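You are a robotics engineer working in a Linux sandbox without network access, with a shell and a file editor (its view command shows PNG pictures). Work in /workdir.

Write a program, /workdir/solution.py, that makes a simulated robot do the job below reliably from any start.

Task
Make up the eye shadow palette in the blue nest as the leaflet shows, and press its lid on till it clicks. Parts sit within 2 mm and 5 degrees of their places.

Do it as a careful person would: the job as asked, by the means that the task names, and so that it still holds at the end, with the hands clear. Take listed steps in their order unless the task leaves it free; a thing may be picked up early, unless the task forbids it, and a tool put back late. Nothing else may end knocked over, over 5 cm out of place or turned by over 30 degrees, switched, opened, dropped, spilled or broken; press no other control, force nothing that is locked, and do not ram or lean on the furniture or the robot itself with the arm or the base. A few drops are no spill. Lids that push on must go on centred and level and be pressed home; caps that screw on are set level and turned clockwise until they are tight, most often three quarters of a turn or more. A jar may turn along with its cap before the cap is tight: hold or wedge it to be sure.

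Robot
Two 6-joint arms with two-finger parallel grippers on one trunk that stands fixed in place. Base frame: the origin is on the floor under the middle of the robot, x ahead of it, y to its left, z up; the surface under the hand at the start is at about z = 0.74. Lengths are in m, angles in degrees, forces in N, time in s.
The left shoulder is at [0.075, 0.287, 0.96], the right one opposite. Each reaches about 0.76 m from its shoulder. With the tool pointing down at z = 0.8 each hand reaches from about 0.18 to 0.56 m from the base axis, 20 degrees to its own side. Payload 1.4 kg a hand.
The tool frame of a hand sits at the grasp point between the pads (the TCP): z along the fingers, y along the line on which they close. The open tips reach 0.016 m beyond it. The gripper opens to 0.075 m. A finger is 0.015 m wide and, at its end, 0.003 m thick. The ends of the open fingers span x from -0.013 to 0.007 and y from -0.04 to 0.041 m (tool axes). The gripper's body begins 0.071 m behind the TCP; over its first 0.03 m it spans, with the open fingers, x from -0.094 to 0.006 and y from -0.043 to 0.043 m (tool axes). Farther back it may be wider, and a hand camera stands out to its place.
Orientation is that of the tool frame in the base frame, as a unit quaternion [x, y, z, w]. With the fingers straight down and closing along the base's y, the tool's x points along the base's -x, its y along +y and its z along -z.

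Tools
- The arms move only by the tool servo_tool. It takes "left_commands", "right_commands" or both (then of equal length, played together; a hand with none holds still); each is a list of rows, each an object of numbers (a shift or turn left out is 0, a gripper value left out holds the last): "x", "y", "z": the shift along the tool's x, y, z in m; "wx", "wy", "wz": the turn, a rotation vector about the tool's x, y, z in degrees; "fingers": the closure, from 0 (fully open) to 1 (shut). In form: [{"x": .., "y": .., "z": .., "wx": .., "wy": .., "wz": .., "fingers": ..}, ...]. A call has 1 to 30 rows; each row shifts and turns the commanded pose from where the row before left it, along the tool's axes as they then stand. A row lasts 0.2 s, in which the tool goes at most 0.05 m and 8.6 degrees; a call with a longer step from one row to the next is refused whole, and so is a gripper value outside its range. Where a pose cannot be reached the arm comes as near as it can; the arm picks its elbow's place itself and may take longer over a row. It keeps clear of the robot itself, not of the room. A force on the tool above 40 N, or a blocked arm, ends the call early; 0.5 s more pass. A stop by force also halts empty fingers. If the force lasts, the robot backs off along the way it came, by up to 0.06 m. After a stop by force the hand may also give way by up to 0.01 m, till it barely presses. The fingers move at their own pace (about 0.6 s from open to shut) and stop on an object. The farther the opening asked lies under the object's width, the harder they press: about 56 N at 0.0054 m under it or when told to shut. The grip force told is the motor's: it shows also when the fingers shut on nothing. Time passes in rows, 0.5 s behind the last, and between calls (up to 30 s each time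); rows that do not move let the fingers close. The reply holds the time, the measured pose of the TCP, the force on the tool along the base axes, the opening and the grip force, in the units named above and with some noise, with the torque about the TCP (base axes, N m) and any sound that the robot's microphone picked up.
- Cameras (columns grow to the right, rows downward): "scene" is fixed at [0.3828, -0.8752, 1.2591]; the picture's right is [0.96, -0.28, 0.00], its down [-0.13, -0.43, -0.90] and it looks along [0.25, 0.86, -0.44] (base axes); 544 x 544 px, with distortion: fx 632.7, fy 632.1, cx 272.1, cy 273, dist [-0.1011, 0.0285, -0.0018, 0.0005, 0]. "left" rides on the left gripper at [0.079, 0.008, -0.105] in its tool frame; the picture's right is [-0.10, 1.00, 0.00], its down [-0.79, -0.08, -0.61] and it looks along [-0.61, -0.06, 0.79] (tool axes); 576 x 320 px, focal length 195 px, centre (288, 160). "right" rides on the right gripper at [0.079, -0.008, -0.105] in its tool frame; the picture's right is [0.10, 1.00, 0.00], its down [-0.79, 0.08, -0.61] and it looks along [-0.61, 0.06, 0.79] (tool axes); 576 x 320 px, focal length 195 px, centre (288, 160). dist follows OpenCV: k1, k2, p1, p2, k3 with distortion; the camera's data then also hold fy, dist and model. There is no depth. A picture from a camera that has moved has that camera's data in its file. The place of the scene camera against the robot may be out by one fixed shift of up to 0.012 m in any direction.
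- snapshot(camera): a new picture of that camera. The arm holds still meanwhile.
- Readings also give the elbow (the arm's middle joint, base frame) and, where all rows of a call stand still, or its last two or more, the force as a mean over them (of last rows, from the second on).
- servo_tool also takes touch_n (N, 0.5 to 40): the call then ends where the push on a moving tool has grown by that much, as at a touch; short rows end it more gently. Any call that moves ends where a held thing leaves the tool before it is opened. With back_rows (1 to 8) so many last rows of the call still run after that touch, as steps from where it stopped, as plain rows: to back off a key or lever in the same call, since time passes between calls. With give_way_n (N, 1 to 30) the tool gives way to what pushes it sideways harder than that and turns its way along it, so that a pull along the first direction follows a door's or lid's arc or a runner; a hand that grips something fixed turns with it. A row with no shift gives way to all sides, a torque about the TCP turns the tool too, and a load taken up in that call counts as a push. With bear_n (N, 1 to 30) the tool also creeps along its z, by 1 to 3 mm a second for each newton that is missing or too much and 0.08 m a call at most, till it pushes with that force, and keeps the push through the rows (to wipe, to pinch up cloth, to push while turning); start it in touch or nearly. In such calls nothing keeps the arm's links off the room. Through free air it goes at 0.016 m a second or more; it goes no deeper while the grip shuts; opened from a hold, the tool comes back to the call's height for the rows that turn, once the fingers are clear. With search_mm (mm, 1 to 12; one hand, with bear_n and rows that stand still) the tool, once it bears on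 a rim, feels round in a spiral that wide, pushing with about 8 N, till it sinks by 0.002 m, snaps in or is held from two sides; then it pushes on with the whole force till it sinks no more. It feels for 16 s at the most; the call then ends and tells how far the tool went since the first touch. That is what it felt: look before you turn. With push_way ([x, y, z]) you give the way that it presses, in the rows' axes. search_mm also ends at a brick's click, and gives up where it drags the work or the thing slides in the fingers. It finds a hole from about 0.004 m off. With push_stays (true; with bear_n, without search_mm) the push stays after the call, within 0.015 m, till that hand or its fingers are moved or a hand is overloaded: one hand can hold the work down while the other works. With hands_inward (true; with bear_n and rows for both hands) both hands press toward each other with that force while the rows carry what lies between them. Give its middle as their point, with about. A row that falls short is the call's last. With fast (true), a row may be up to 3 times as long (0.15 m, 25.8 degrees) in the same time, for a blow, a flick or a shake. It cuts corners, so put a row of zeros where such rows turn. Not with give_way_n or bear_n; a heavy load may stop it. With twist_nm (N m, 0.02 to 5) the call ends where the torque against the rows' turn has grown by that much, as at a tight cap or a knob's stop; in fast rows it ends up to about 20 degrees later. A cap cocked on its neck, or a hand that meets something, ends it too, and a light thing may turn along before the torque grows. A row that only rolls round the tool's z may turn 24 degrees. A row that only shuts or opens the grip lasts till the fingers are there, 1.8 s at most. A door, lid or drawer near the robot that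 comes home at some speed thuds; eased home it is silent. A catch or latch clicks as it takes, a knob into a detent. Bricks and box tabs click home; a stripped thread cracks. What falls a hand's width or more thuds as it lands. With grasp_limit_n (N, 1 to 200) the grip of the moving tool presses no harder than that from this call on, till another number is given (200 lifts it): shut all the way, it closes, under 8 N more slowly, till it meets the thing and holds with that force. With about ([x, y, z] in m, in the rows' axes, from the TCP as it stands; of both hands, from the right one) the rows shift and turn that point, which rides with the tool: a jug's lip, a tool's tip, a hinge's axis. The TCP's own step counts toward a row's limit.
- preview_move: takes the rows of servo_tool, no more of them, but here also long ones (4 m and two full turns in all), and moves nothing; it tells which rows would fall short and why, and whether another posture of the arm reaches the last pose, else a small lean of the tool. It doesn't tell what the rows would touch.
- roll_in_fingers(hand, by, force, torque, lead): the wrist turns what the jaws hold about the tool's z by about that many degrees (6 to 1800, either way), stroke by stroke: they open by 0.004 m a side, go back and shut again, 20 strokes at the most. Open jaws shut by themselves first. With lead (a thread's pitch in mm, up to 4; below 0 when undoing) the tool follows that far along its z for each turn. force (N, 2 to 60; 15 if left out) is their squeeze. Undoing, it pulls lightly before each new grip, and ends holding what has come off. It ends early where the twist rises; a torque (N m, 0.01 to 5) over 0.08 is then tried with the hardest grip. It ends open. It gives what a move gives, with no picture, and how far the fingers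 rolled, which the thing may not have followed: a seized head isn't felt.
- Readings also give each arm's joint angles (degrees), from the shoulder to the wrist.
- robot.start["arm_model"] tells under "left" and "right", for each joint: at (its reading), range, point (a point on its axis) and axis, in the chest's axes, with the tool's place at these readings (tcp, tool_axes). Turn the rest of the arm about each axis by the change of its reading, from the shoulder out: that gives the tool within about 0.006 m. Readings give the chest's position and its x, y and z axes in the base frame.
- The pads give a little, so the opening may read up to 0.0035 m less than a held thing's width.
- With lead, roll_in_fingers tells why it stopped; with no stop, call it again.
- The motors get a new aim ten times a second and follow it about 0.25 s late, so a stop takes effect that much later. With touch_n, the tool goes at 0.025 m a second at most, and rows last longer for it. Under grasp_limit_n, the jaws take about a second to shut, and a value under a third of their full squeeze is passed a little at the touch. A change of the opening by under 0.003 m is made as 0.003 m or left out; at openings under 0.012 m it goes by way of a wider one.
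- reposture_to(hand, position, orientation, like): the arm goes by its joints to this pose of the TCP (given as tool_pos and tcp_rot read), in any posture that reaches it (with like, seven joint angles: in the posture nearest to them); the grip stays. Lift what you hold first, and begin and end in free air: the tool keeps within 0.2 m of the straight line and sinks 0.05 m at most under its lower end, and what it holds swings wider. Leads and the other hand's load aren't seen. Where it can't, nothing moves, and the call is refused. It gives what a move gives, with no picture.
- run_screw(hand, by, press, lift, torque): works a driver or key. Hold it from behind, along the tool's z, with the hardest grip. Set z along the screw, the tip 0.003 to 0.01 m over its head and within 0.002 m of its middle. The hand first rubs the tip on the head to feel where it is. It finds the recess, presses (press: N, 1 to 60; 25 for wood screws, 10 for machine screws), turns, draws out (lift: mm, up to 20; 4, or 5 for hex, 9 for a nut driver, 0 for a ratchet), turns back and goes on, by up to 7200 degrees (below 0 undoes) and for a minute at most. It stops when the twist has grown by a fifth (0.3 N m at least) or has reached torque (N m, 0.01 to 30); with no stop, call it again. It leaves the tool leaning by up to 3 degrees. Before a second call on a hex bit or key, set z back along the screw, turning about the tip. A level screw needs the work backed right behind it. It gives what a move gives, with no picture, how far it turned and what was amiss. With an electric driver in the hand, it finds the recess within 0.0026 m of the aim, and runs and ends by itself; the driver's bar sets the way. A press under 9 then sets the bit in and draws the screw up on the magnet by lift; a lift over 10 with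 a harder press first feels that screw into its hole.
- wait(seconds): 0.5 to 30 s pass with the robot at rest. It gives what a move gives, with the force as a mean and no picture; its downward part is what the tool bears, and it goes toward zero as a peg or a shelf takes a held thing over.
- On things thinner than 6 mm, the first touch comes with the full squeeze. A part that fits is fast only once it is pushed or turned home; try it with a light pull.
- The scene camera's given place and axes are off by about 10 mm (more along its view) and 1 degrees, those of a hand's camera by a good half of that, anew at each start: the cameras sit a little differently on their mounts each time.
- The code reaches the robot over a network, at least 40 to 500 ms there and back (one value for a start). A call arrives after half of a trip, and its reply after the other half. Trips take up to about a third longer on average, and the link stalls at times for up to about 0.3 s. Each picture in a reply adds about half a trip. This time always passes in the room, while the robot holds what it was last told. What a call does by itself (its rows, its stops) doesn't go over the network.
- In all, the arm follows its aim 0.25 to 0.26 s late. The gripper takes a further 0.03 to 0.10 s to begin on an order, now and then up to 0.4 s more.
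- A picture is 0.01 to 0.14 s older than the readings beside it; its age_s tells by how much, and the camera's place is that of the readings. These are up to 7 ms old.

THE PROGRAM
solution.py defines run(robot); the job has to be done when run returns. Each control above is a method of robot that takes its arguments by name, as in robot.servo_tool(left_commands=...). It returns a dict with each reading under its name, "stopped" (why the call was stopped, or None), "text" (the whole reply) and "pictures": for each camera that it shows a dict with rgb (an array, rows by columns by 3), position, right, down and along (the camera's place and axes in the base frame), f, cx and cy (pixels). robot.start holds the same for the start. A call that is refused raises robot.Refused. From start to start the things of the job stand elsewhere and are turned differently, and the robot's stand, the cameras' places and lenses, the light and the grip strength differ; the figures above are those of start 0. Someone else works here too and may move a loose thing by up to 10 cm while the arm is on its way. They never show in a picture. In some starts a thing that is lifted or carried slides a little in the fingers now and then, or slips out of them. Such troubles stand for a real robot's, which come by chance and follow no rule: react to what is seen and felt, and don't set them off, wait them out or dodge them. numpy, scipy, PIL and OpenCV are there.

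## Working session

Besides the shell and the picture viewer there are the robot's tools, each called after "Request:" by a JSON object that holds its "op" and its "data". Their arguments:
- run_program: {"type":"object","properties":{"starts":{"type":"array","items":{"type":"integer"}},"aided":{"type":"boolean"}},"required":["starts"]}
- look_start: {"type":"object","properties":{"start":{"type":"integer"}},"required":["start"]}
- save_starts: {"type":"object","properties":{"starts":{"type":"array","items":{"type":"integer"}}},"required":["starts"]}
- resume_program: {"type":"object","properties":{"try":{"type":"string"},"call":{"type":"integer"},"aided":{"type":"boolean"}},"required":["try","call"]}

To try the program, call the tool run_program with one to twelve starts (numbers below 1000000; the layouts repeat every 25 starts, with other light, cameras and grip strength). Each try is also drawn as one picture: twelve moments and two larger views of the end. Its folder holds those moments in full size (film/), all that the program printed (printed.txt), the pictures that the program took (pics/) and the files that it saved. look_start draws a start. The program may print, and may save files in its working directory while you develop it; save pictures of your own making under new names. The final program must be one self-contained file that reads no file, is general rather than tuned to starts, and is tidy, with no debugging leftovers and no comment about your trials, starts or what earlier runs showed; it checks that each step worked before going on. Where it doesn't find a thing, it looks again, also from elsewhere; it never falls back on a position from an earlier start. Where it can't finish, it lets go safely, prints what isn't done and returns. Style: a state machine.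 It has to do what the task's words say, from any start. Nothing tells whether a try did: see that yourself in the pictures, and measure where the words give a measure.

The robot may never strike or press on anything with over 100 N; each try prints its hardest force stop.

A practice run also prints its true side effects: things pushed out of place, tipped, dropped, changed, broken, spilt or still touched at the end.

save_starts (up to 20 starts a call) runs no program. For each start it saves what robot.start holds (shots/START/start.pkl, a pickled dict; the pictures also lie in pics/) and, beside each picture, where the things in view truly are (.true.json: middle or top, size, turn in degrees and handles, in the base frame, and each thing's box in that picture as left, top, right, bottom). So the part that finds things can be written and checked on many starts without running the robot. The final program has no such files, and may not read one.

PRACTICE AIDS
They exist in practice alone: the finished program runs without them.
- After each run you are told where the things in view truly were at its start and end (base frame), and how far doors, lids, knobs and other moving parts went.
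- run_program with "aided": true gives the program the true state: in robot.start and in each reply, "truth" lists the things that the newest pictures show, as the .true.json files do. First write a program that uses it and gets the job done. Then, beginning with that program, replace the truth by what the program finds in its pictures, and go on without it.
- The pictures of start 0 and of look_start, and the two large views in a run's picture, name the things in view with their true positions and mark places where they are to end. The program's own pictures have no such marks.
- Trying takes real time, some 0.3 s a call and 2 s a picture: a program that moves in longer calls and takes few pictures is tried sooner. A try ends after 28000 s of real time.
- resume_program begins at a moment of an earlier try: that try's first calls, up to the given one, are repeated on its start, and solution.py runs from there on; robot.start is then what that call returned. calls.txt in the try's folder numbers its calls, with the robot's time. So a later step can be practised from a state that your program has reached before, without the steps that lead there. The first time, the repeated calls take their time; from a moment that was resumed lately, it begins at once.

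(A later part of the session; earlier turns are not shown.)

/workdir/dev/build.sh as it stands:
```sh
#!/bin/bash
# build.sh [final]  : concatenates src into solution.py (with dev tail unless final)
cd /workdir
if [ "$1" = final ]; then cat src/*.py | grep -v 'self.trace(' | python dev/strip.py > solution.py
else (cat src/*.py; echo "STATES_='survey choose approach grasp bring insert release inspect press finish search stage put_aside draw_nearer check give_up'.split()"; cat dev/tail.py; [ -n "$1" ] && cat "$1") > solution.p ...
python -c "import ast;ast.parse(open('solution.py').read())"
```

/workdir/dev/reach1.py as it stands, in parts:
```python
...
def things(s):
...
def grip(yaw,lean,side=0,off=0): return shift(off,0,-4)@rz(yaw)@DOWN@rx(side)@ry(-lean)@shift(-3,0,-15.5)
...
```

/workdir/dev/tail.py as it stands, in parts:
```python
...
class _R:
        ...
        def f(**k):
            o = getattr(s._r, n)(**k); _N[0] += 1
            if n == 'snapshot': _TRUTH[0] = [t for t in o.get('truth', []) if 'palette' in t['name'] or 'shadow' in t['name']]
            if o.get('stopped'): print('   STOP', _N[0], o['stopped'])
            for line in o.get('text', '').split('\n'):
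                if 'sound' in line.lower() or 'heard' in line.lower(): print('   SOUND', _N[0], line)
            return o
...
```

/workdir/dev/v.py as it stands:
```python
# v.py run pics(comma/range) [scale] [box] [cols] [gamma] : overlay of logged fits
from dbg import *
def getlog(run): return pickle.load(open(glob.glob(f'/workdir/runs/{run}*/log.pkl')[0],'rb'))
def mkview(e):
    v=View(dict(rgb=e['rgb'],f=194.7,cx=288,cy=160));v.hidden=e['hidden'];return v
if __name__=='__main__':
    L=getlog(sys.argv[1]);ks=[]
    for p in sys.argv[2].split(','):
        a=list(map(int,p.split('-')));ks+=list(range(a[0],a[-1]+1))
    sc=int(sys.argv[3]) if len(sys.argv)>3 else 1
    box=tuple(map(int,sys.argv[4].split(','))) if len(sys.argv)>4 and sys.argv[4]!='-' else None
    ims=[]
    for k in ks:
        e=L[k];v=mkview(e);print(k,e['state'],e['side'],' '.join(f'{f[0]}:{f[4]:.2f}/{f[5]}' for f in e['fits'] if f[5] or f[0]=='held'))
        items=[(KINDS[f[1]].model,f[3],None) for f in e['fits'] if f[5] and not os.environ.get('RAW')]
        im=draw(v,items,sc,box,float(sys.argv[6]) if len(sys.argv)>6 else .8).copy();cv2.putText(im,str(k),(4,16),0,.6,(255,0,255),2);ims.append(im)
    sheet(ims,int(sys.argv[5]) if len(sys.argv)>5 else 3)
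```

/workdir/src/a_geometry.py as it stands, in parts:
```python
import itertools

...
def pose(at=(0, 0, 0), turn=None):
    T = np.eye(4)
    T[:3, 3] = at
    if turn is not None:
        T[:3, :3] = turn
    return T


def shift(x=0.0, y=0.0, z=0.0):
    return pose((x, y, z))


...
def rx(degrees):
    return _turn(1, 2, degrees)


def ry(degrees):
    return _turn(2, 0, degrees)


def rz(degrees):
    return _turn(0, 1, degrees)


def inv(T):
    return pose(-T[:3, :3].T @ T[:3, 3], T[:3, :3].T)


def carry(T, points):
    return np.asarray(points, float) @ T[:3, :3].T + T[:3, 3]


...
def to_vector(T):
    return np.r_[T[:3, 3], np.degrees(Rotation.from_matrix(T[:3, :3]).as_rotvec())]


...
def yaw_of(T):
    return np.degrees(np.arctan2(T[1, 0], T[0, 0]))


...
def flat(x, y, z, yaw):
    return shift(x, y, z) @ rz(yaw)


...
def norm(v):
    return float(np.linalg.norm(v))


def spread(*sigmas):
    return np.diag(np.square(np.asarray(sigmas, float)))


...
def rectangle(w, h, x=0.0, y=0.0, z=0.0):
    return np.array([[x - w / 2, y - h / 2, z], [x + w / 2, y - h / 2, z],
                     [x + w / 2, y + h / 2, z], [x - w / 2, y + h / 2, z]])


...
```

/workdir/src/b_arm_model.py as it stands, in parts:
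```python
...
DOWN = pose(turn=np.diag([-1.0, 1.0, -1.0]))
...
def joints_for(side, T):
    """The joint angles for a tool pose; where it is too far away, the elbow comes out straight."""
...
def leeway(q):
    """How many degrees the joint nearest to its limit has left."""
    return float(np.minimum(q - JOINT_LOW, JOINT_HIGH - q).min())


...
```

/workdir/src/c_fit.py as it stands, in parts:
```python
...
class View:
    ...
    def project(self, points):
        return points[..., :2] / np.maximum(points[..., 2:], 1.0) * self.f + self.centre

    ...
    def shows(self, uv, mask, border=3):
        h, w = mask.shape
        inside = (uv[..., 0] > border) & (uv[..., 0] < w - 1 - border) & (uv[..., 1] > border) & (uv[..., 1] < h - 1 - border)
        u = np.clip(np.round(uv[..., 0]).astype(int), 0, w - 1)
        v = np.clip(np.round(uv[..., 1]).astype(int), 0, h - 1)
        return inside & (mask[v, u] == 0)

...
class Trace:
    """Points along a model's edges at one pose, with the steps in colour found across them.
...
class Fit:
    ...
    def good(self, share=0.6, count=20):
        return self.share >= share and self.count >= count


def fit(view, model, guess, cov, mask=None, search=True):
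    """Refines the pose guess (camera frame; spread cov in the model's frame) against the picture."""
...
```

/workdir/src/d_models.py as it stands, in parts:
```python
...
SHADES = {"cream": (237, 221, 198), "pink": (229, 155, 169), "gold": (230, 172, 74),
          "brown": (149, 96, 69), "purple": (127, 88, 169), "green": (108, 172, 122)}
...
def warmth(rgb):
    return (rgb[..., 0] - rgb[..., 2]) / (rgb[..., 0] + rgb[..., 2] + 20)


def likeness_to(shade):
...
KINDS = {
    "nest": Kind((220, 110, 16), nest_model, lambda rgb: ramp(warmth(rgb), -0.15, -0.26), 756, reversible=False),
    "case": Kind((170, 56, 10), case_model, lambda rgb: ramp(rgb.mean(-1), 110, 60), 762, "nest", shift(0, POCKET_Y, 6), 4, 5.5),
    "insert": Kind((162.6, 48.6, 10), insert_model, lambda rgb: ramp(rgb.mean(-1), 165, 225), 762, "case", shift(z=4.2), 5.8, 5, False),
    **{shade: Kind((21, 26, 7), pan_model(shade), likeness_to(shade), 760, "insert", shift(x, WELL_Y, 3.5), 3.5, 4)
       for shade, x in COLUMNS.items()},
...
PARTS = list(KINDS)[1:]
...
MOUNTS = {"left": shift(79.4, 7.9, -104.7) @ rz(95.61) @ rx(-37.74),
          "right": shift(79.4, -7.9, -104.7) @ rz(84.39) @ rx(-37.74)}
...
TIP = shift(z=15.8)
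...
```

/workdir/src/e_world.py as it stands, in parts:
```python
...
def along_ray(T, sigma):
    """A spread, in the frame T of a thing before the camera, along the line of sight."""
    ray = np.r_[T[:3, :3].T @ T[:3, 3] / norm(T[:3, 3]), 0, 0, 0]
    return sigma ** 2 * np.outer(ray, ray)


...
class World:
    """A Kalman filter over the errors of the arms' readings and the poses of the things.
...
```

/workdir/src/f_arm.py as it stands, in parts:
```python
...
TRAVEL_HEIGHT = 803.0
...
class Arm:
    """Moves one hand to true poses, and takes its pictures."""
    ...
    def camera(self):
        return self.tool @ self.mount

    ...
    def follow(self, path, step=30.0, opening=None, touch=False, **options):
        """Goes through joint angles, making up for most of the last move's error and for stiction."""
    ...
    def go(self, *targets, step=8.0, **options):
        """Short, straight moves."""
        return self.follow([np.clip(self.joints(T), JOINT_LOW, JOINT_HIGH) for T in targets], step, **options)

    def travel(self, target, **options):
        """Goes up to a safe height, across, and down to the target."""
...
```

```bash
cd /workdir && cat > src/g_find.py <<'E'

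# ---------------------------------------------------------------- finding things on the table

CELL = 2.0
AREA_X, AREA_Y = np.arange(170, 700, CELL), np.arange(-560, 640, CELL)


def from_above(view, camera, z, mask):
    """The picture laid out on the level z over the working area, and which cells it shows."""
    points = carry(inv(camera), np.stack(np.broadcast_arrays(AREA_X[:, None], AREA_Y[None, :], z), -1))
    uv = view.project(points)
    near = (points[..., 2] > 40) & (np.linalg.norm(points, axis=-1) < max(2.0 * (camera[2, 3] - z), 300))
    return view.colours(uv), view.shows(uv, mask) & near


def stencil(name, yaw):
    """Weights that sum a likeness over the thing's shape, less that over its surroundings."""
    kind = KINDS[name]
    length = 58 if name == "applicator" else kind.length
    reach = int(np.hypot(length, kind.width) / 2 / CELL) + 6
    x, y = CELL * np.mgrid[-reach:reach + 1, -reach:reach + 1]
    c, s = np.cos(np.radians(yaw)), np.sin(np.radians(yaw))
    beyond = np.maximum(np.abs(c * x + s * y) - length / 2, np.abs(c * y - s * x) - kind.width / 2)
    if name == "lid":
        inside, outside = np.abs(beyond + 2) < 4, (beyond < -9) | ((beyond > 5) & (beyond < 10))
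    else:
        inside, outside = beyond <= 0, (beyond > 2) & (beyond < 9)
    return (inside / inside.sum() - outside / outside.sum()).astype(np.float32)


def candidates(view, camera, name, mask, count=3):
    """Scores and poses (base frame) of the places that look like the thing, the likeliest first."""
    kind = KINDS[name]
    colours, shown = from_above(view, camera, kind.stand, mask)
    likeness = (kind.likeness(colours) * shown).astype(np.float32)
    yaws = np.arange(0, 180, 10.0 if kind.small else 5.0)
    scores = np.array([cv2.filter2D(likeness, -1, stencil(name, yaw), borderType=cv2.BORDER_CONSTANT) for yaw in yaws])
    best, places = scores.max(0), []
    while len(places) < count and best.max() > 0.1:
        i, j = np.unravel_index(best.argmax(), best.shape)
        places.append((float(best[i, j]), flat(AREA_X[i], AREA_Y[j], kind.stand, yaws[scores[:, i, j].argmax()])))
        best[max(i - 15, 0):i + 16, max(j - 15, 0):j + 16] = 0
    return places


def colour_at(view, T, points):
    return np.median(view.colours(view.project(carry(T, points))[None])[0], axis=0)


def has_colours(view, T, name):
    """Whether a pan or the applicator shows its own colours at this pose."""
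    if name in SHADES:
        colour = colour_at(view, T, np.vstack([rectangle(12, 15), rectangle(5, 6)]))
        return max(SHADES, key=lambda shade: likeness_to(shade)(colour)) == name and likeness_to(name)(colour) > 0.02
    if name == "applicator":
        tips = [colour_at(view, T, rectangle(6, 2, x, z=-1)) for x in (-36, 36)]
        return all(0.07 < warmth(tip) < 0.3 and tip.mean() > 120 for tip in tips)
    return True


def in_frame(view, T, name):
    corners = carry(T, KINDS[name].corners[:4])
    return bool(view.shows(view.project(corners), 0 * view.hidden, -4).all())


def confirm(view, camera, name, mask, place):
    """The guess and the fit of the thing, if the picture shows all of it near this place; else None."""
    kind, sightings = KINDS[name], []
    for turn in (0, 90) if kind.small else (0,) if len(kind.turns) > 1 else (0, 180):
        guess = inv(camera) @ place @ rz(turn)
        cov = spread(2, 2, 1, 3, 3, 8) if kind.small else spread(7, 3, 1, 3, 3, 3)
        found = fit(view, kind.model, guess, cov + along_ray(guess, 8 if kind.small else 12), mask)
        if not (found.good(0.8, 22) if kind.small else found.good(0.7, 30)):
            continue
        whole = len(Trace(view, kind.model, found.T, 0 * mask).uv)
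        if found.count > 0.5 * whole and in_frame(view, found.T, name) and has_colours(view, found.T, name):
            sightings.append((guess, found))
    return max(sightings, key=lambda sighting: sighting[1].share, default=None)
E
cat > src/h_plan.py <<'E'

# ---------------------------------------------------------------- choosing grips and viewpoints


def strain(arm, tool):
    """A cost for working at this tool pose: nothing with room in all joints, endless if out of reach."""
    room = min(leeway(arm.joints(shift(z=up) @ tool)) for up in (0, 25))
    return np.inf if room < 4 else max(0.0, 18 - room) ** 2 / 10


class Grip:
    """A way to hold a part: the tool's pose in the part's frame, and what speaks against it.

    The tool leans about the line on which the fingers close and cants across it. A long part is
    held somewhat back from its middle, so that the hand's camera sees both of its ends.
    """

    def __init__(self, kind, heading, lean, cant, back):
        self.span = kind.width if heading % 180 == 0 else kind.length
        self.cant = cant
        depth = max(kind.bite, 3.2 + self.span / 2 * abs(np.sin(np.radians(cant)))) - 5.5 * abs(np.sin(np.radians(lean)))
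        self.tool = rz(heading) @ shift(-back, 0, -depth) @ DOWN @ rx(cant) @ ry(-lean) @ inv(TIP)
        self.cost = lean ** 2 / 50 + abs(cant) * 2 + cant ** 2 / 4 + (3 if heading % 180 else 0) + max(back - 14, 0) / 3


@functools.lru_cache(None)
def grips_for(name):
    kind = KINDS[name]
    headings = (0, 90, 180, 270) if kind.small else (0, 180)
    steepest = 18 if name == "lid" else 6 if kind.length > 100 else 0
    backs = (14, 22, 30) if kind.length > 100 else (0,)
    grips = itertools.product(headings, (0, -8, 8, 16, 22, 28, 34), range(-steepest, steepest + 1, 2), backs)
    return sorted((Grip(kind, *grip) for grip in grips), key=lambda grip: grip.cost)


Plan = collections.namedtuple("Plan", "cost arm grip goal")
NO_PLAN = Plan(np.inf, None, None, None)


def holds(arms, name, T):
    """The ways in which the part can be held at the pose T, the cheapest first."""
    plans = (Plan(grip.cost + strain(arm, T @ grip.tool), arm, grip, T) for arm in arms for grip in grips_for(name))
    return sorted((plan for plan in plans if plan.cost < np.inf), key=lambda plan: plan.cost)


def best_carry(picks, goals):
    """The cheapest of the picks whose grip also reaches one of the goals."""
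    best = NO_PLAN
    for pick, goal in itertools.product(picks, goals):
        if pick.cost >= best.cost:
            break
        cost = pick.cost + strain(pick.arm, goal @ pick.grip.tool)
        if cost < best.cost:
            best = pick._replace(cost=cost, goal=goal)
    return best


def best_detour(picks, placings, spots):
    """The cheapest way to carry a part by way of one of the spots, where it is taken anew."""
    best = NO_PLAN
    for spot in spots:
        first, second = best_carry(picks, [spot]), best_carry(placings, [spot])
        if first.cost + second.cost < best.cost:
            best = first._replace(cost=first.cost + second.cost)
    return best


def vantage(arm, points, nearest):
    """A tool pose from which the hand's camera has the points in the picture, clear of the fingers."""
    best, heading = (np.inf, None), yaw_of(arm.tool @ DOWN)
    for distance, turn, lean in itertools.product(nearest * np.array([1, 1.25, 1.55]), range(-180, 180, 20), (0, -12, 12, 24)):
        tool = rz(heading + turn) @ DOWN @ ry(-lean)
        tool[:3, 3] = points.mean(0) - carry(tool @ arm.mount, distance * np.array([0, -0.37, 0.93]))
        if tool[0, 3] < 230 or (tool @ TIP)[2, 3] < TRAVEL_HEIGHT:
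            continue
        x, y, z = carry(inv(tool @ arm.mount), points).T
        outside = np.maximum(np.abs(y / z + 0.45) - 0.32, 0) + np.maximum(np.abs(x / z) - 1.3, 0)
        cost = strain(arm, tool) + 25 * outside.sum() + 12 * distance / nearest + turn ** 2 / 3000 + lean ** 2 / 100
        if cost < best[0]:
            best = (cost, tool)
    return best
E
sed -i 's/^import itertools/import collections\nimport functools\nimport itertools/' src/a_geometry.py
mv src/i_job.py dev/i_job_v0.txt
cat > dev/reach2.py <<'E'
from reach1 import *
class A:
    def __init__(s,side): s.side=side
    def joints(s,T): return joints_for(s.side,T)
arms=[A('left'),A('right')]
spots=[flat(x,y,750,yaw) for x,y in ((280,230),(280,-230),(260,100),(260,-100)) for yaw in range(0,360,20)]
for s in range(25):
    o,pans=things(s);N=o['nest'];line=f'{s:2d} nest {N[0,3]:.0f} {N[1,3]:.0f} {yaw_of(N):.0f}:'
    P={'nest':N}
    for k,name in enumerate(PARTS):
        K=KINDS[name];P[name]=P[K.host]@K.seat
        T=pans[k%len(pans)] if K.small else o.get(name)
        if T is None: line+=' ?';continue
        t0=time.time();picks=holds(arms,name,T);goals=[P[name]@rz(t) for t in K.turns]
        d=best_carry(picks,goals);line+=f' {name[:3]} {d.cost:.0f}'
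        if d.cost>25:
            pl=sorted(sum((holds(arms,name,g) for g in goals),[]),key=lambda p:p.cost)
            e=best_detour(picks,pl,spots);line+=f'/{e.cost:.0f}'
            if name=='lid': line+=f'(cant {d.grip and d.grip.cant} {e.grip and e.grip.cant} {time.time()-t0:.1f}s)'
    print(line)
E
cd dev; python reach2.py
```

```text
 0 nest 453 17 25: cas 0 ins 0 cre 14 pin 0 gol 1 bro 5 pur 40/20 gre inf/15 app 1 lid 5
 1 nest 409 -7 -50: cas 0 ins 16 cre 4 pin 0 gol 0 bro 0 pur 13 gre 7 app 0 lid 37/37(cant 6 6 0.5s)
 2 nest 397 38 -102: cas 0 ins 14 cre 13 pin 5 gol 1 bro 0 pur 12 gre 9 app 0 lid 26/26(cant 2 2 0.5s)
 3 nest 439 -26 49: cas 0 ins 0 cre 13 pin 0 gol 0 bro 1 pur 13 gre 14 app 0 lid 1
 4 nest 384 -93 -175: cas 1 ins 6 cre 19 pin 0 gol 0 bro 1 pur 8 gre 13 app 0 lid 33/27(cant 8 6 0.5s)
 5 nest 417 9 28: cas 0 ins 0 cre 8 pin 0 gol 0 bro 1 pur 13 gre 26/8 app 0 lid 21
 6 nest 432 -75 -37: cas 1 ins 18 cre 19 pin 0 gol 0 bro 0 pur 13 gre 13 app 0 lid 62/62(cant 10 10 0.4s)
 7 nest 477 -33 -149: cas 3 ins 5 cre inf/28 pin 5 gol 1 bro 1 pur 16 gre 14 app 1 lid 14
 8 nest 448 94 156: cas 0 ins 0 cre 13 pin 8 gol 4 bro 2 pur 13 gre 13 app inf/0 lid 78/78(cant -14 -14 0.4s)
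 9 nest 472 -95 131: cas 8 ins inf/0 cre 16 pin 0 gol 0 bro 0 pur 13 gre 13 app 0 lid 8
10 nest 413 -19 -42: cas 0 ins 0 cre 19 pin 0 gol 0 bro 0 pur 19 gre 17 app 0 lid 1
11 nest 426 96 151: cas 0 ins 0 cre 8 pin 1 gol 1 bro 0 pur 13 gre 8 app inf/0 lid 35/35(cant -8 -8 0.4s)
12 nest 451 -94 67: cas 6 ins 6 cre 19 pin 0 gol 0 bro 1 pur 8 gre 13 app 0 lid 78/75(cant -14 -12 0.5s)
13 nest 399 9 -139: cas 0 ins 0 cre 6 pin 1 gol 1 bro 0 pur 0 gre 0 app 0 lid 6
14 nest 428 58 27: cas 0 ins 0 cre 13 pin 1 gol 1 bro 5 pur inf/13 gre inf/13 app 1 lid 77/77(cant 14 14 0.4s)
15 nest 479 50 -113: cas 0 ins 0 cre inf/13 pin 16 gol 10 bro 5 pur 13 gre 13 app 5 lid 14
16 nest 466 16 46: cas 0 ins 0 cre 19 pin 1 gol 1 bro 5 pur inf/16 gre inf/15 app 5 lid 44/44(cant 6 6 0.5s)
17 nest 444 46 -25: cas 0 ins 0 cre 13 pin 1 gol 3 bro 6 pur 13 gre 13 app 1 lid 6
18 nest 449 11 -93: cas 0 ins 29/0 cre 13 pin 5 gol 5 bro 1 pur 13 gre 11 app 1 lid 15
19 nest 413 55 -165: cas 0 ins 1 cre 19 pin 5 gol 1 bro 1 pur 13 gre 13 app 1 lid 19
20 nest 421 -58 23: cas 0 ins 0 cre 8 pin 0 gol 0 bro 0 pur 2 gre 8 app 0 lid 33/33(cant 6 6 0.4s)
21 nest 431 10 27: cas 0 ins 0 cre 0 pin 0 gol 1 bro 1 pur 13 gre 10 app 1 lid 12
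22 nest 384 -30 -1: cas 0 ins 0 cre 10 pin 0 gol 0 bro 0 pur 9 gre 8 app 0 lid 22
23 nest 457 -67 38: cas 5 ins 6 cre 13 pin 0 gol 0 bro 1 pur 8 gre 12 app 0 lid 46/46(cant 10 10 0.4s)
24 nest 395 53 -24: cas 0 ins 16 cre 0 pin 0 gol 0 bro 1 pur 5 gre 5 app 0 lid 42/42(cant 6 6 0.4s)
```

Request:
{"op": "run_program", "data": {"starts": [3], "aided": true}}

```text
start 3: the program ran to its end; ended at 310 s after 268 calls; force stops 0; side effects: palette pink is still touched; picture: runs/013_start3/film.png
truly, at the start (base frame, m): palette nest middle [0.439, -0.026, 0.748], turned 49.0 degrees; palette case middle [0.413, 0.27, 0.757], turned -70.0 degrees; palette insert middle [0.496, 0.3, 0.757], turned -70.0 degrees; eye shadow pan middle [0.619, -0.268, 0.756], turned -93.0 degrees; eye shadow pan middle [0.616, -0.336, 0.756], turned -93.0 degrees; eye shadow pan middle [0.613, -0.403, 0.756], turned -93.0 degrees; eye shadow pan middle [0.54, -0.264, 0.756], turned -93.0 degrees; eye shadow pan middle [0.536, -0.332, 0.756], turned -93.0 degrees; eye shadow pan middle [0.533, -0.4, 0.756], turned -93.0 degrees; shadow applicator middle [0.451, -0.328, 0.756], turned -93.0 degrees; palette lid middle [0.579, 0.331, 0.757], turned -70.0 degrees; yellow t-shirt middle [0.31, -0.686, 0.775], its own corners (two of the hem, then the upper outer ends) [[0.305, -0.767, 0.742], [0.287, -0.691, 0.741], [0.408, -0.67, 0.741], [0.237, -0.747, 0.743]], the middle of its top edge [0.362, -0.594, 0.742], 17% lying open; first palette tray middle [0.496, 0.3, 0.75], turned -70.0 degrees; second palette tray middle [0.531, -0.332, 0.746], turned -93.0 degrees
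truly, at the end (base frame, m): palette nest middle [0.439, -0.026, 0.748], turned 49.0 degrees; palette case middle [0.433, -0.021, 0.757], turned -131.0 degrees; palette insert middle [0.433, -0.022, 0.761], turned 49.0 degrees; eye shadow pan middle [0.619, -0.268, 0.756], turned -93.0 degrees; eye shadow pan middle [0.386, -0.066, 0.765], turned -131.0 degrees; eye shadow pan middle [0.613, -0.403, 0.756], turned -93.0 degrees; eye shadow pan middle [0.403, -0.047, 0.774], turned -130.0 degrees; eye shadow pan middle [0.536, -0.332, 0.756], turned -93.0 degrees; eye shadow pan middle [0.533, -0.4, 0.756], turned -93.0 degrees; shadow applicator middle [0.451, -0.328, 0.756], turned -93.0 degrees; palette lid middle [0.579, 0.331, 0.757], turned -70.0 degrees; second palette tray middle [0.531, -0.332, 0.746], turned -93.0 degrees; first palette tray middle [0.496, 0.3, 0.75], turned -70.0 degrees; gift box middle [0.19, 0.74, 0.885], turned 0.0 degrees; small parcel middle [0.4, 0.8, 0.9], turned 0.0 degrees; gift box lid middle [0.19, 0.817, 0.977], turned to 110.0 degrees (shut 0.0, open 115.0)
truly, parts that move: gift box lid turns from 0 (shut) to 115 (open) degrees: 110 at the start, 110 to 110 on the way, 110 at the end
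6 2.9 2.8 2.5] [-0.2, 0.7, 3.3]
  above [-0.2  0.2  8.  -0.1  0.  -0.2]
  above [-0.9 -0.6  5.8 -0.9  0.3  0.2]
[insert pink c164 p75]
  down  [ 1.5 -0.   2.7 -0.7 -0.9  0.3] [2.7 3.  2.7 2.3] [0.3, 0.4, 1.9]
  above [ 0.8  0.4  7.5 -0.2  0.  -0. ]
  above [ 0.9 -0.4  7.4 -0.2  0.1 -0.2]
[insert pink c172 p79]
  down  [ 1.  -0.5  2.6 -0.3 -0.5 -0.3] [2.5 2.7 2.6 2.4] [-0.1, -0.1, 3.1]
  above [-0.7  0.   7.5 -0.2 -0.2 -0.4]
  above [ 1.1 -0.2  9.2 -0.4 -0.5 -0. ]
[insert pink c180 p83]
  down  [ 1.6 -0.3  2.6 -0.5 -0.9  0.3] [2.6 2.9 2.6 2.3] [-1.0, -0.6, 1.3]
  above [ 1.7  0.4  9.4 -0.  -0.2 -0. ]
  above [-1.9  0.1  4.  -0.6  0.9  0.3]
[insert pink c188 p87]
  down  [-0.5 -0.2  2.3 -0.7  0.2  0.2] [2.5 2.4 2.1 2.2] [1.0, -0.1, 4.3]
  above [-0.1 -0.7  7.5 -0.3 -0.2 -0.1]
  above [ 1.5 -0.1  7.1 -0.4 -0.8 -0. ]
[insert pink c196 p91]
  down  [ 0.9 -0.2  2.7 -0.8 -0.1  0. ] [2.8 2.9 2.5 2.4] [-0.7, 0.5, 2.3]
  above [ 0.5 -0.1  9.  -0.8 -0.4  0.2]
  above [ 1.5  0.5  8.6 -0.  -0.3 -0.3]
[insert pink c204 p95]
  down  [ 0.6 -0.4  2.4 -0.3 -0.3  0.6] [2.4 2.5 2.4 2.3] [0.1, 0.1, 2.6]
  above [ 1.1 -0.3  8.9 -0.4 -0.8  0.1]
  above [ 1.  -0.7  9.3 -0.2 -0.8 -0.5]
[insert pink c212 p99]
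  down  [ 0.2 -0.7  2.4 -0.3  0.1  0. ] [2.4 2.4 2.3 2.3] [-0.5, -1.3, 2.2]
  above [-1.   0.4  6.9 -0.8  0.1  0.4]
  above [ 0.4  1.3  6.8 -0.1 -0.1  0.2]
[insert pink c220 p103]
  down  [ 2.5  0.3  2.6 -0.4 -1.3  0.2] [2.4 2.9 2.7 2.2] [-0.5, -0.7, 1.8]
  above [ 0.8  0.1  8.4  0.1 -0.1 -0.3]
  above [-0.3 -0.9  6.7 -0.3 -0.  -0.2]
[insert pink c228 p107]
  down  [-0.1 -0.6  2.3 -0.5  0.2  0.1] [2.5 2.4 2.1 2.2] [0.0, 0.1, 1.2]
  above [ 0.1 -0.4  8.9 -0.8 -0.3  0.2]
  above [ 1.6  0.8  8.5 -0.1 -0.5 -0.2]
[insert pink c236 p111]
  down  [ 1.   0.5  2.4 -0.5 -0.2  0.3] [2.5 2.5 2.3 2.2] [-0.5, -0.6, 3.8]
  above [-0.7 -0.6  7.3 -0.  -0.2 -0.4]
  above [ 1.1 -0.8  6.5 -0.4 -0.6  0.2]
[insert pink c244 p115]
  down  [ 1.2 -0.3  2.5 -0.7 -0.4  0.5] [2.6 2.7 2.4 2.3] [0.5, 0.4, 1.5]
  above [ 0.2  0.1  8.3 -0.7 -0.5  0. ]
  above [ 0.6  0.8  9.  -0.2 -0.4  0. ]
[insert pink c252 p119]
  down  [ 1.6  0.5  2.5 -0.4 -0.7 -0.1] [2.4 2.7 2.5 2.2] [-0.6, -0.3, 1.2]
  above [-0.8  0.1  8.1 -0.1  0.  -0.1]
  above [ 0.2 -1.   7.2 -0.4 -0.4 -0.3]
[insert pink c260 p123]
  down  [ 1.  -0.8  2.7 -0.7 -0.9  0.5] [2.8 3.1 2.7 2.4] [-0.8, 0.6, 0.1]
  above [-0.6 -0.2  7.2 -0.3 -0.  -0.2]
  above [-0.4 -0.5  7.1 -0.4 -0.1  0.2]
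[insert pink c268 p127]
Not done: too many tries to seat the pink
```

```bash
cd /workdir; head -90 runs/013_start3/printed.txt
```

```text
[search nest c0 p0]
[search case c5 p2]
  plan left 0 True (180, 0, 0, 14)
[approach case c23 p11]
  off [ -3.1   1.7 -37.9  -0.9  -0.5  -0.1]
  off [  0.7   0.9 -14.2  -0.1  -0.1   0.3]
  off [ 1.3  0.7 -7.3 -0.3  0.4 -0.2]
  off [ 1.1 -0.7 -0.   0.1  0.3  0.2]
[grasp case c31 p15]
  width 55.4 21.7
  in hand [ 1.  -0.3  1.1  0.5 -0.2 -0. ]
[bring case c35 p16]
  above [-1.8 -0.8  8.1 -0.1 -0.1 -0.1]
  above [-1.7  0.5  4.6  0.2 -0.2 -0.3]
[insert case c43 p20]
  down  [-1.3 -0.1  0.4  0.1 -0.2 -0.3] [0.1 0.7 0.8 0.2] [-0.8, 1.8, 1.5]
[release case c45 p21]
  lies  [ 1.2 -0.3  0.2  0.3  0.7 -0.2]
  plan left 0 True (0, 0, 0, 14)
[approach insert c48 p22]
  off [  3.1   1.6 -46.9  -0.8  -0.3   0.2]
  off [  1.2   2.4 -21.1  -0.4  -0.4  -0.1]
  off [ 1.3  0.  -6.5 -0.1 -0.2 -0.2]
  off [-0.  -0.6  1.5  0.3  0.2 -0.1]
  off [-0.  -2.   4.1  0.2 -0.   0. ]
  off [-1.3  0.8  0.9 -0.  -0.2  0.2]
  off [-0.8  1.   0.1 -0.2 -0.  -0.1]
[grasp insert c62 p29]
  width 47.300000000000004 21.4
  in hand [-0.3  0.1 -0.4  2.5  0.6 -0.5]
[bring insert c66 p30]
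  above [-0.2 -1.2 11.1 -0.  -0.5 -0.1]
  above [-0.3  0.2  6.2  0.5 -0.7 -0.1]
[insert insert c75 p34]
  down  [-0.2 -0.4  0.7  0.1 -0.4  0.4] [0.1 1.3 1.3 0.2] [0.0, 0.5, 0.9]
[release insert c77 p35]
  lies  [-0.3 -1.   0.5  0.7 -0.3  0.3]
[search cream c80 p36]
  plan right 8 True (270, 16, 0, 0)
[approach cream c85 p38]
  off [-12.1   2.6 -47.2  -0.9  -1.5  -0.3]
  off [ -4.   -1.7 -15.7  -0.2  -0.2  -0.1]
  off [ 0.9 -2.3 -4.2 -0.   0.4  0.2]
  off [ 0.   0.3 -1.7 -0.   0.2  0.2]
  off [-0.7  0.6  0.9  0.  -0.1  0. ]
[grasp cream c95 p43]
  width 19.8 22.7
  in hand [ 0.   1.1 -1.8  0.5  0.  -0.3]
[bring cream c99 p44]
[sound cream c103 p46]
  sound [12.1 -0.2  3.9 -0.2  0.1  0.4]
  above [-0.8 -0.4  7.   1.1 -0.9 -0.2]
  above [ 1.1 -2.1  8.4 -0.3 -0.3 -0.2]
[insert cream c111 p50]
  down  [ 0.4 -0.1 -0.1  0.1 -0.4  0.1] [-0.2  0.   0.1 -0.1] [0.3, -0.8, 2.0]
[release cream c113 p51]
  lies  [ 0.4  0.1 -0.2  2.   0.3  0.3]
  plan right 0 True (0, 0, 0, 0)
[approach pink c116 p52]
  off [ -2.   -0.5 -43.6  -0.1  -0.   -0. ]
  off [ -0.4  -1.6 -19.5   0.6  -0.2   0.1]
  off [ 0.7 -0.8 -7.9  0.2 -0.2 -0.2]
  off [ 1.1  0.1 -0.3 -0.1 -0.1  0.2]
[grasp pink c124 p56]
  width 25.3 21.6
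  in hand [ 0.6 -0.   0.7  0.2 -0.6 -0.2]
[bring pink c128 p57]
[sound pink c132 p59]
  sound [14.6 -1.1  2.3 -0.4 -1.5 -0.2]
  above [ 0.4  0.5  8.  -0.1  0.   0.1]
  above [ 0.8  0.   5.7 -0.9 -0.2  0.2]
[insert pink c140 p63]
  down  [ 1.  -1.5  3.7 -0.4 -0.6  0. ] [3.6 3.9 3.7 3.5] [0.7, -0.9, 1.0]
  above [-0.1 -0.8  8.3 -0.4 -0.2 -0.1]
  above [ 1.   0.2  7.5  0.1 -0.6  0.2]
[insert pink c148 p67]
  down  [ 0.8 -0.1  2.8 -0.6 -0.3  0.4] [2.8 2.9 2.7 2.6] [-0.1, -0.7, 4.1]
  above [ 0.4  0.4  7.4 -0.2 -0.3 -0.1]
  above [ 0.8 -0.   7.6 -0.4 -0.1  0.2]
[insert pink c156 p71]
  down  [ 2.1 -0.1  2.7 -0.2 -0.8  0. ] [2.6 2.9 2.8 2.5] [-0.2, 0.7, 3.3]
  above [-0.2  0.2  8.  -0.1  0.  -0.2]
  above [-0.9 -0.6  5.8 -0.9  0.3  0.2]
[insert pink c164 p75]
  down  [ 1.5 -0.   2.7 -0.7 -0.9  0.3] [2.7 3.  2.7 2.3] [0.3, 0.4, 1.9]
  above [ 0.8  0.4  7.5 -0.2  0.  -0. ]
  above [ 0.9 -0.4  7.4 -0.2  0.1 -0.2]
[insert pink c172 p79]
  down  [ 1.  -0.5  2.6 -0.3 -0.5 -0.3] [2.5 2.7 2.6 2.4] [-0.1, -0.1, 3.1]
  above [-0.7  0.   7.5 -0.2 -0.2 -0.4]
```

```bash
cd /workdir/dev && RAW=1 python v.py 013 50,55,56,59,62,63,67,87,107 4 220,60,140,110 3 0.8
```

```text
50 insert cream right held:1.00/21 nest:0.90/300 case:1.00/77 insert:0.96/260
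55 approach pink right nest:0.52/18 pink:1.00/42 brown:1.00/44 purple:1.00/74
56 grasp pink right held:0.84/21
59 sound pink right held:0.92/22 nest:0.97/344 case:1.00/97 insert:0.99/191 cream:0.92/52 held:0.92/23
62 sound pink right held:0.80/20 nest:0.93/377 case:1.00/93 insert:0.96/162 cream:0.96/48
63 insert pink right held:0.84/21 nest:0.97/393 case:1.00/89 insert:0.98/161 cream:1.00/50
67 insert pink right held:0.84/21 nest:0.95/380 case:1.00/95 insert:0.98/161 cream:1.00/50
87 insert pink right held:0.76/19 nest:0.95/378 case:1.00/92 insert:0.98/158 cream:0.94/46
107 insert pink right held:0.88/22 nest:0.95/377 case:1.00/90 insert:1.00/161 cream:1.00/50
```

View /tmp/a.png

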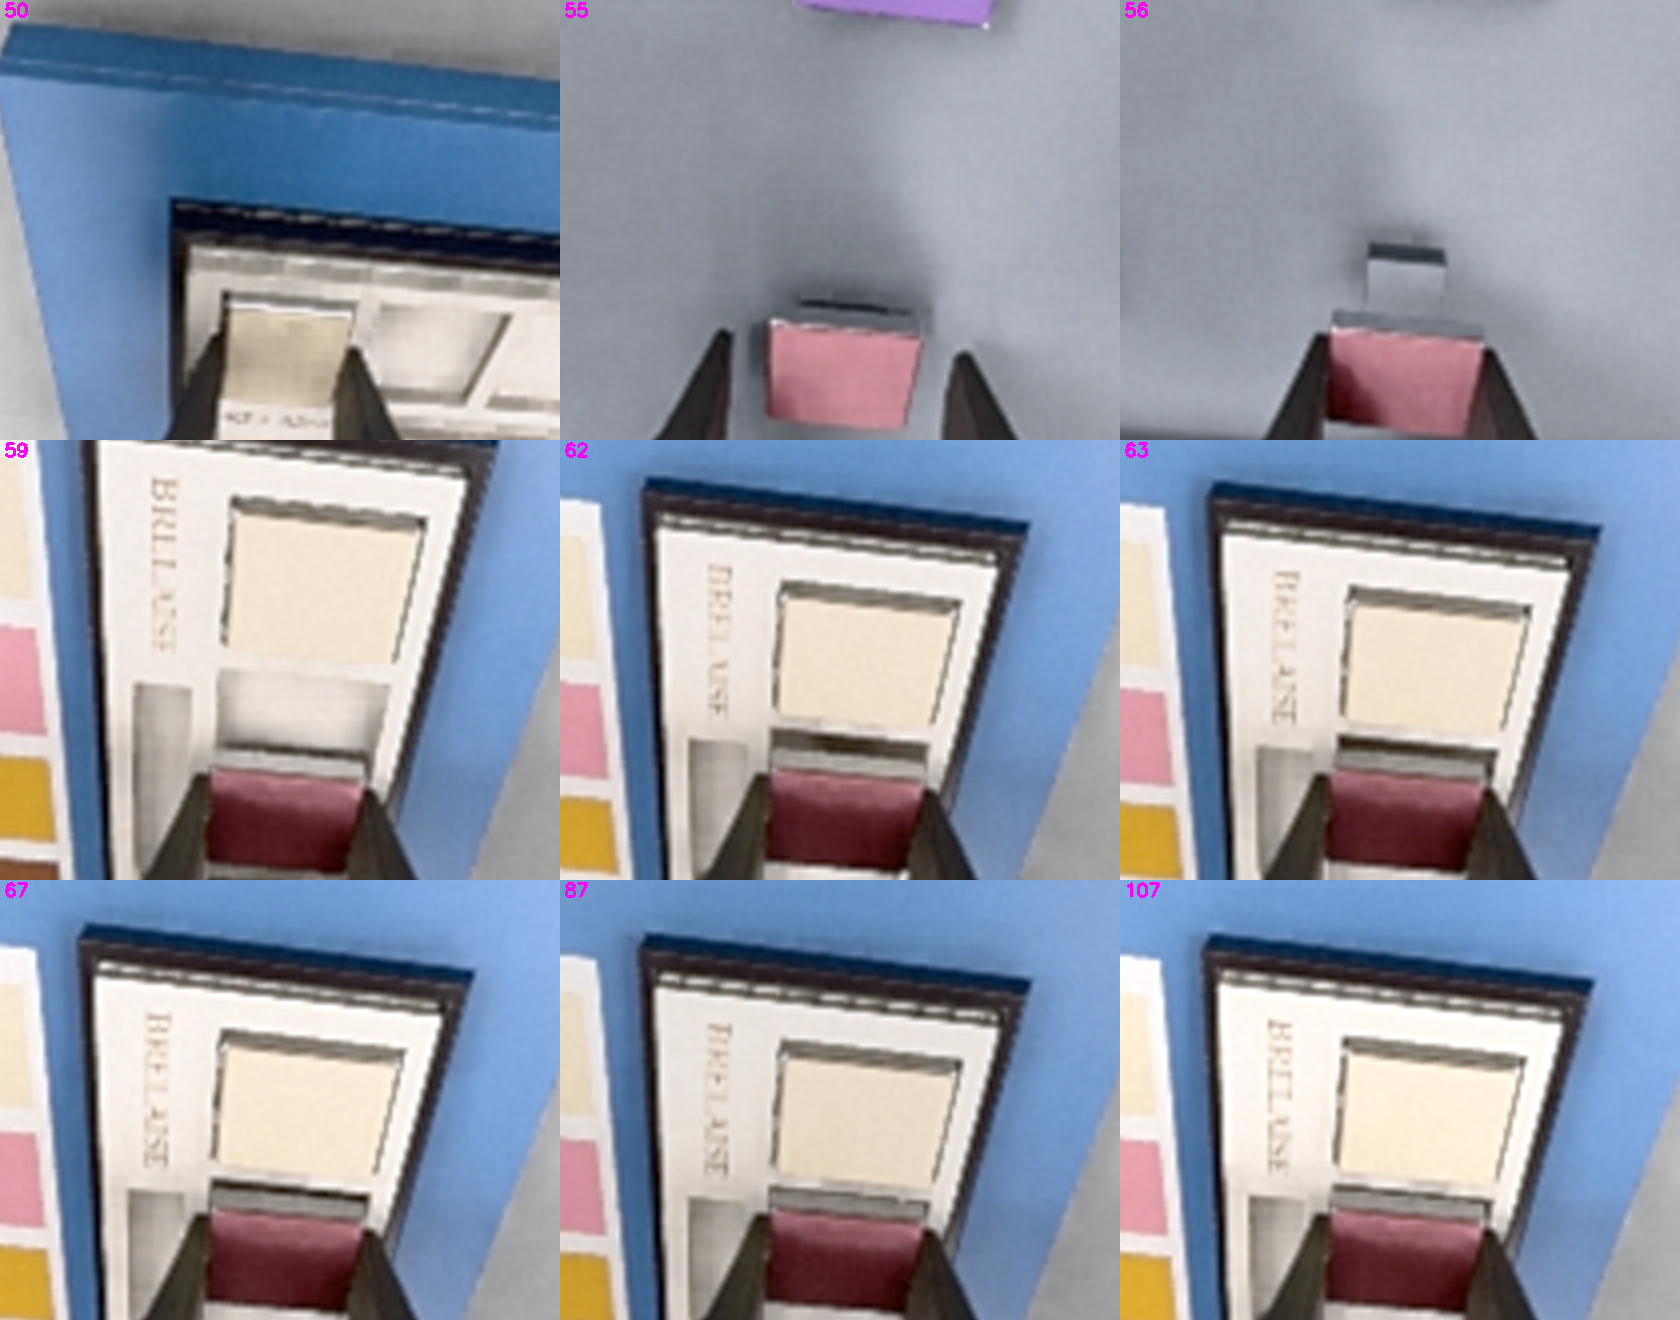

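```bash
cd /workdir/dev && cat > t3.py <<'E'
from v import *
L=getlog('013')
print(L[63]['truth'][:4])
for k in (44,46,50,56,57,59,62,63,67,71,75,87,107,123):
    e=L[k];F={f[0]:f for f in e['fits']}
    h=F['held'];s=f"{k} held in tool {to_vector(e['mount']@h[3]@rx(180))}"
    if 'insert' in F:
        I=F['insert'][3];tool=inv(I)@inv(e['mount'])
        tips=carry(tool,[(x,sd*(e['opening']/2+1.3),15.8) for sd in(1,-1) for x in(5,-6.5)])
        s+=f" tips z {tips[:,2]} y {tips[::2,1]}"
    s+=str([ (t['centre'],t.get('foot_top_z')) for t in e['truth'] if 'pan' in t['name'] and t['centre'][2]>.76])
    print(s)
print(to_vector(inv(MOUNTS['right'])@L[63]['mount']))
E
python t3.py
```

```text
[{'name': 'palette nest', 'centre': [0.439, -0.026, 0.748], 'size': [0.22, 0.11, 0.016], 'yaw': 49.0, 'tilt': 0, 'foot_top_z': [0.74, 0.756]}, {'name': 'palette case', 'centre': [0.433, -0.021, 0.757], 'size': [0.17, 0.056, 0.01], 'yaw': -131.0, 'tilt': 0, 'foot_top_z': [0.752, 0.762]}, {'name': 'palette insert', 'centre': [0.434, -0.022, 0.761], 'size': [0.163, 0.049, 0.01], 'yaw': 49.0, 'tilt': 0, 'foot_top_z': [0.756, 0.766]}, {'name': 'eye shadow pan', 'centre': [0.619, -0.268, 0.756], 'size': [0.021, 0.026, 0.007], 'yaw': -93.0, 'tilt': 0, 'foot_top_z': [0.753, 0.76]}]
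44 held in tool [ 0.93  0.1  14.25 13.07 12.29 89.31] tips z [26.12 29.37 26.32 29.57] y [5.   5.03][([0.387, -0.073, 0.791], [0.788, 0.795])]
46 held in tool [ 1.    0.08 14.02 13.73 11.72 89.78] tips z [3.73 6.92 3.61 6.8 ] y [9.17 8.92][([0.394, -0.057, 0.769], [0.766, 0.773])]
50 held in tool [ 1.11 -0.08 14.01 13.73 13.16 89.59] tips z [0.35 3.66 0.08 3.39] y [9.66 9.56][([0.386, -0.066, 0.766], [0.763, 0.77])]
56 held in tool [ -1.67   0.    11.18  -1.48   0.34 179.98][([0.386, -0.066, 0.765], [0.762, 0.769]), ([0.54, -0.264, 0.781], [0.777, 0.784])]
57 held in tool [  -2.11    0.     12.42   -4.06   -0.02 -179.91] tips z [26.76 26.59 27.04 26.86] y [21.59 -6.31][([0.386, -0.066, 0.765], [0.762, 0.769]), ([0.4, -0.049, 0.795], [0.791, 0.798])]
59 held in tool [  -0.96   -0.     10.65   -3.47    0.17 -179.68] tips z [0.93 1.4  1.12 1.59] y [19.78 -8.12][([0.386, -0.066, 0.765], [0.762, 0.769]), ([0.413, -0.037, 0.77], [0.766, 0.774])]
62 held in tool [ -0.77  -0.    10.67   6.11  -0.55 179.88] tips z [3.01 3.74 3.34 4.07] y [20.88 -7.01][([0.386, -0.066, 0.765], [0.762, 0.769]), ([0.404, -0.045, 0.772], [0.768, 0.776])]
63 held in tool [ -0.77  -0.    10.67   5.79  -0.03 179.89] tips z [1.01 1.8  1.21 2.  ] y [19.41 -8.49][([0.386, -0.066, 0.765], [0.762, 0.769]), ([0.405, -0.046, 0.77], [0.766, 0.774])]
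67 held in tool [  -0.81   -0.     10.67   -6.06    0.3  -179.82] tips z [0.18 0.93 0.43 1.17] y [20.73 -7.17][([0.386, -0.066, 0.765], [0.762, 0.769]), ([0.404, -0.045, 0.769], [0.765, 0.773])]
71 held in tool [  -0.84   -0.     10.67   -5.65   -0.56 -179.73] tips z [0.07 0.87 0.3  1.1 ] y [20.75 -7.15][([0.386, -0.066, 0.765], [0.762, 0.769]), ([0.405, -0.044, 0.769], [0.765, 0.773])]
75 held in tool [  -0.86   -0.     10.67   -5.45    0.43 -179.87] tips z [-0.01  0.79  0.27  1.08] y [20.74 -7.15][([0.386, -0.066, 0.765], [0.762, 0.769]), ([0.404, -0.045, 0.769], [0.765, 0.773])]
87 held in tool [  -0.83   -0.     10.67   -6.49    0.16 -179.71] tips z [-0.28  0.4   0.02  0.7 ] y [20.63 -7.27][([0.386, -0.066, 0.765], [0.762, 0.769]), ([0.403, -0.046, 0.769], [0.764, 0.773])]
107 held in tool [  -0.88   -0.     10.67   -6.15    0.27 -179.7 ] tips z [-0.23  0.42  0.02  0.67] y [20.26 -7.64][([0.386, -0.066, 0.765], [0.762, 0.769]), ([0.403, -0.047, 0.769], [0.765, 0.773])]
123 held in tool [ -0.88  -0.    10.67   5.49  -0.62 179.87] tips z [0.23 1.03 0.49 1.29] y [20.01 -7.89][([0.386, -0.066, 0.765], [0.762, 0.769]), ([0.404, -0.046, 0.769], [0.765, 0.774])]
[-1.69 -5.47  6.96 -0.59  0.04 -0.42]
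```

```bash
cd /workdir
cat > dev/x1.py <<'E'

def run(robot):
    w=World();arm=Arm(robot,w,'right');out={}
    for P in (flat(430,-40,800,40)@DOWN, flat(470,-20,800,100)@DOWN@ry(-20), flat(400,-100,800,-30)@DOWN):
        q0=arm.joints(P);qu=arm.joints(shift(z=11)@P)
        for name,side,gain,step in (('A',0,.7,4),('B',1,.7,4),('C',1,.7,2),('D',2,.7,4)):
            arm.travel(shift(z=11)@P);arm.go(P,touch=True);off=np.zeros(6);E=[]
            for k in range(14):
                e=q0-arm.q;off=off+gain*e
                d=side*np.array([.4,0,0,0,.9,.9])
                qm=arm.joints(shift(z=6)@P)
                arm.follow([qu+off+d,qm+off,q0+off],step,touch=True)
                E.append(np.r_[(arm.tool@TIP-P@TIP)[:3,3],arm.q-q0])
            E=np.array(E)[2:];print(name,np.sqrt((E**2).mean(0)).round(2).tolist())
E
dev/build.sh dev/x1.py
```

```text
(no output)
```

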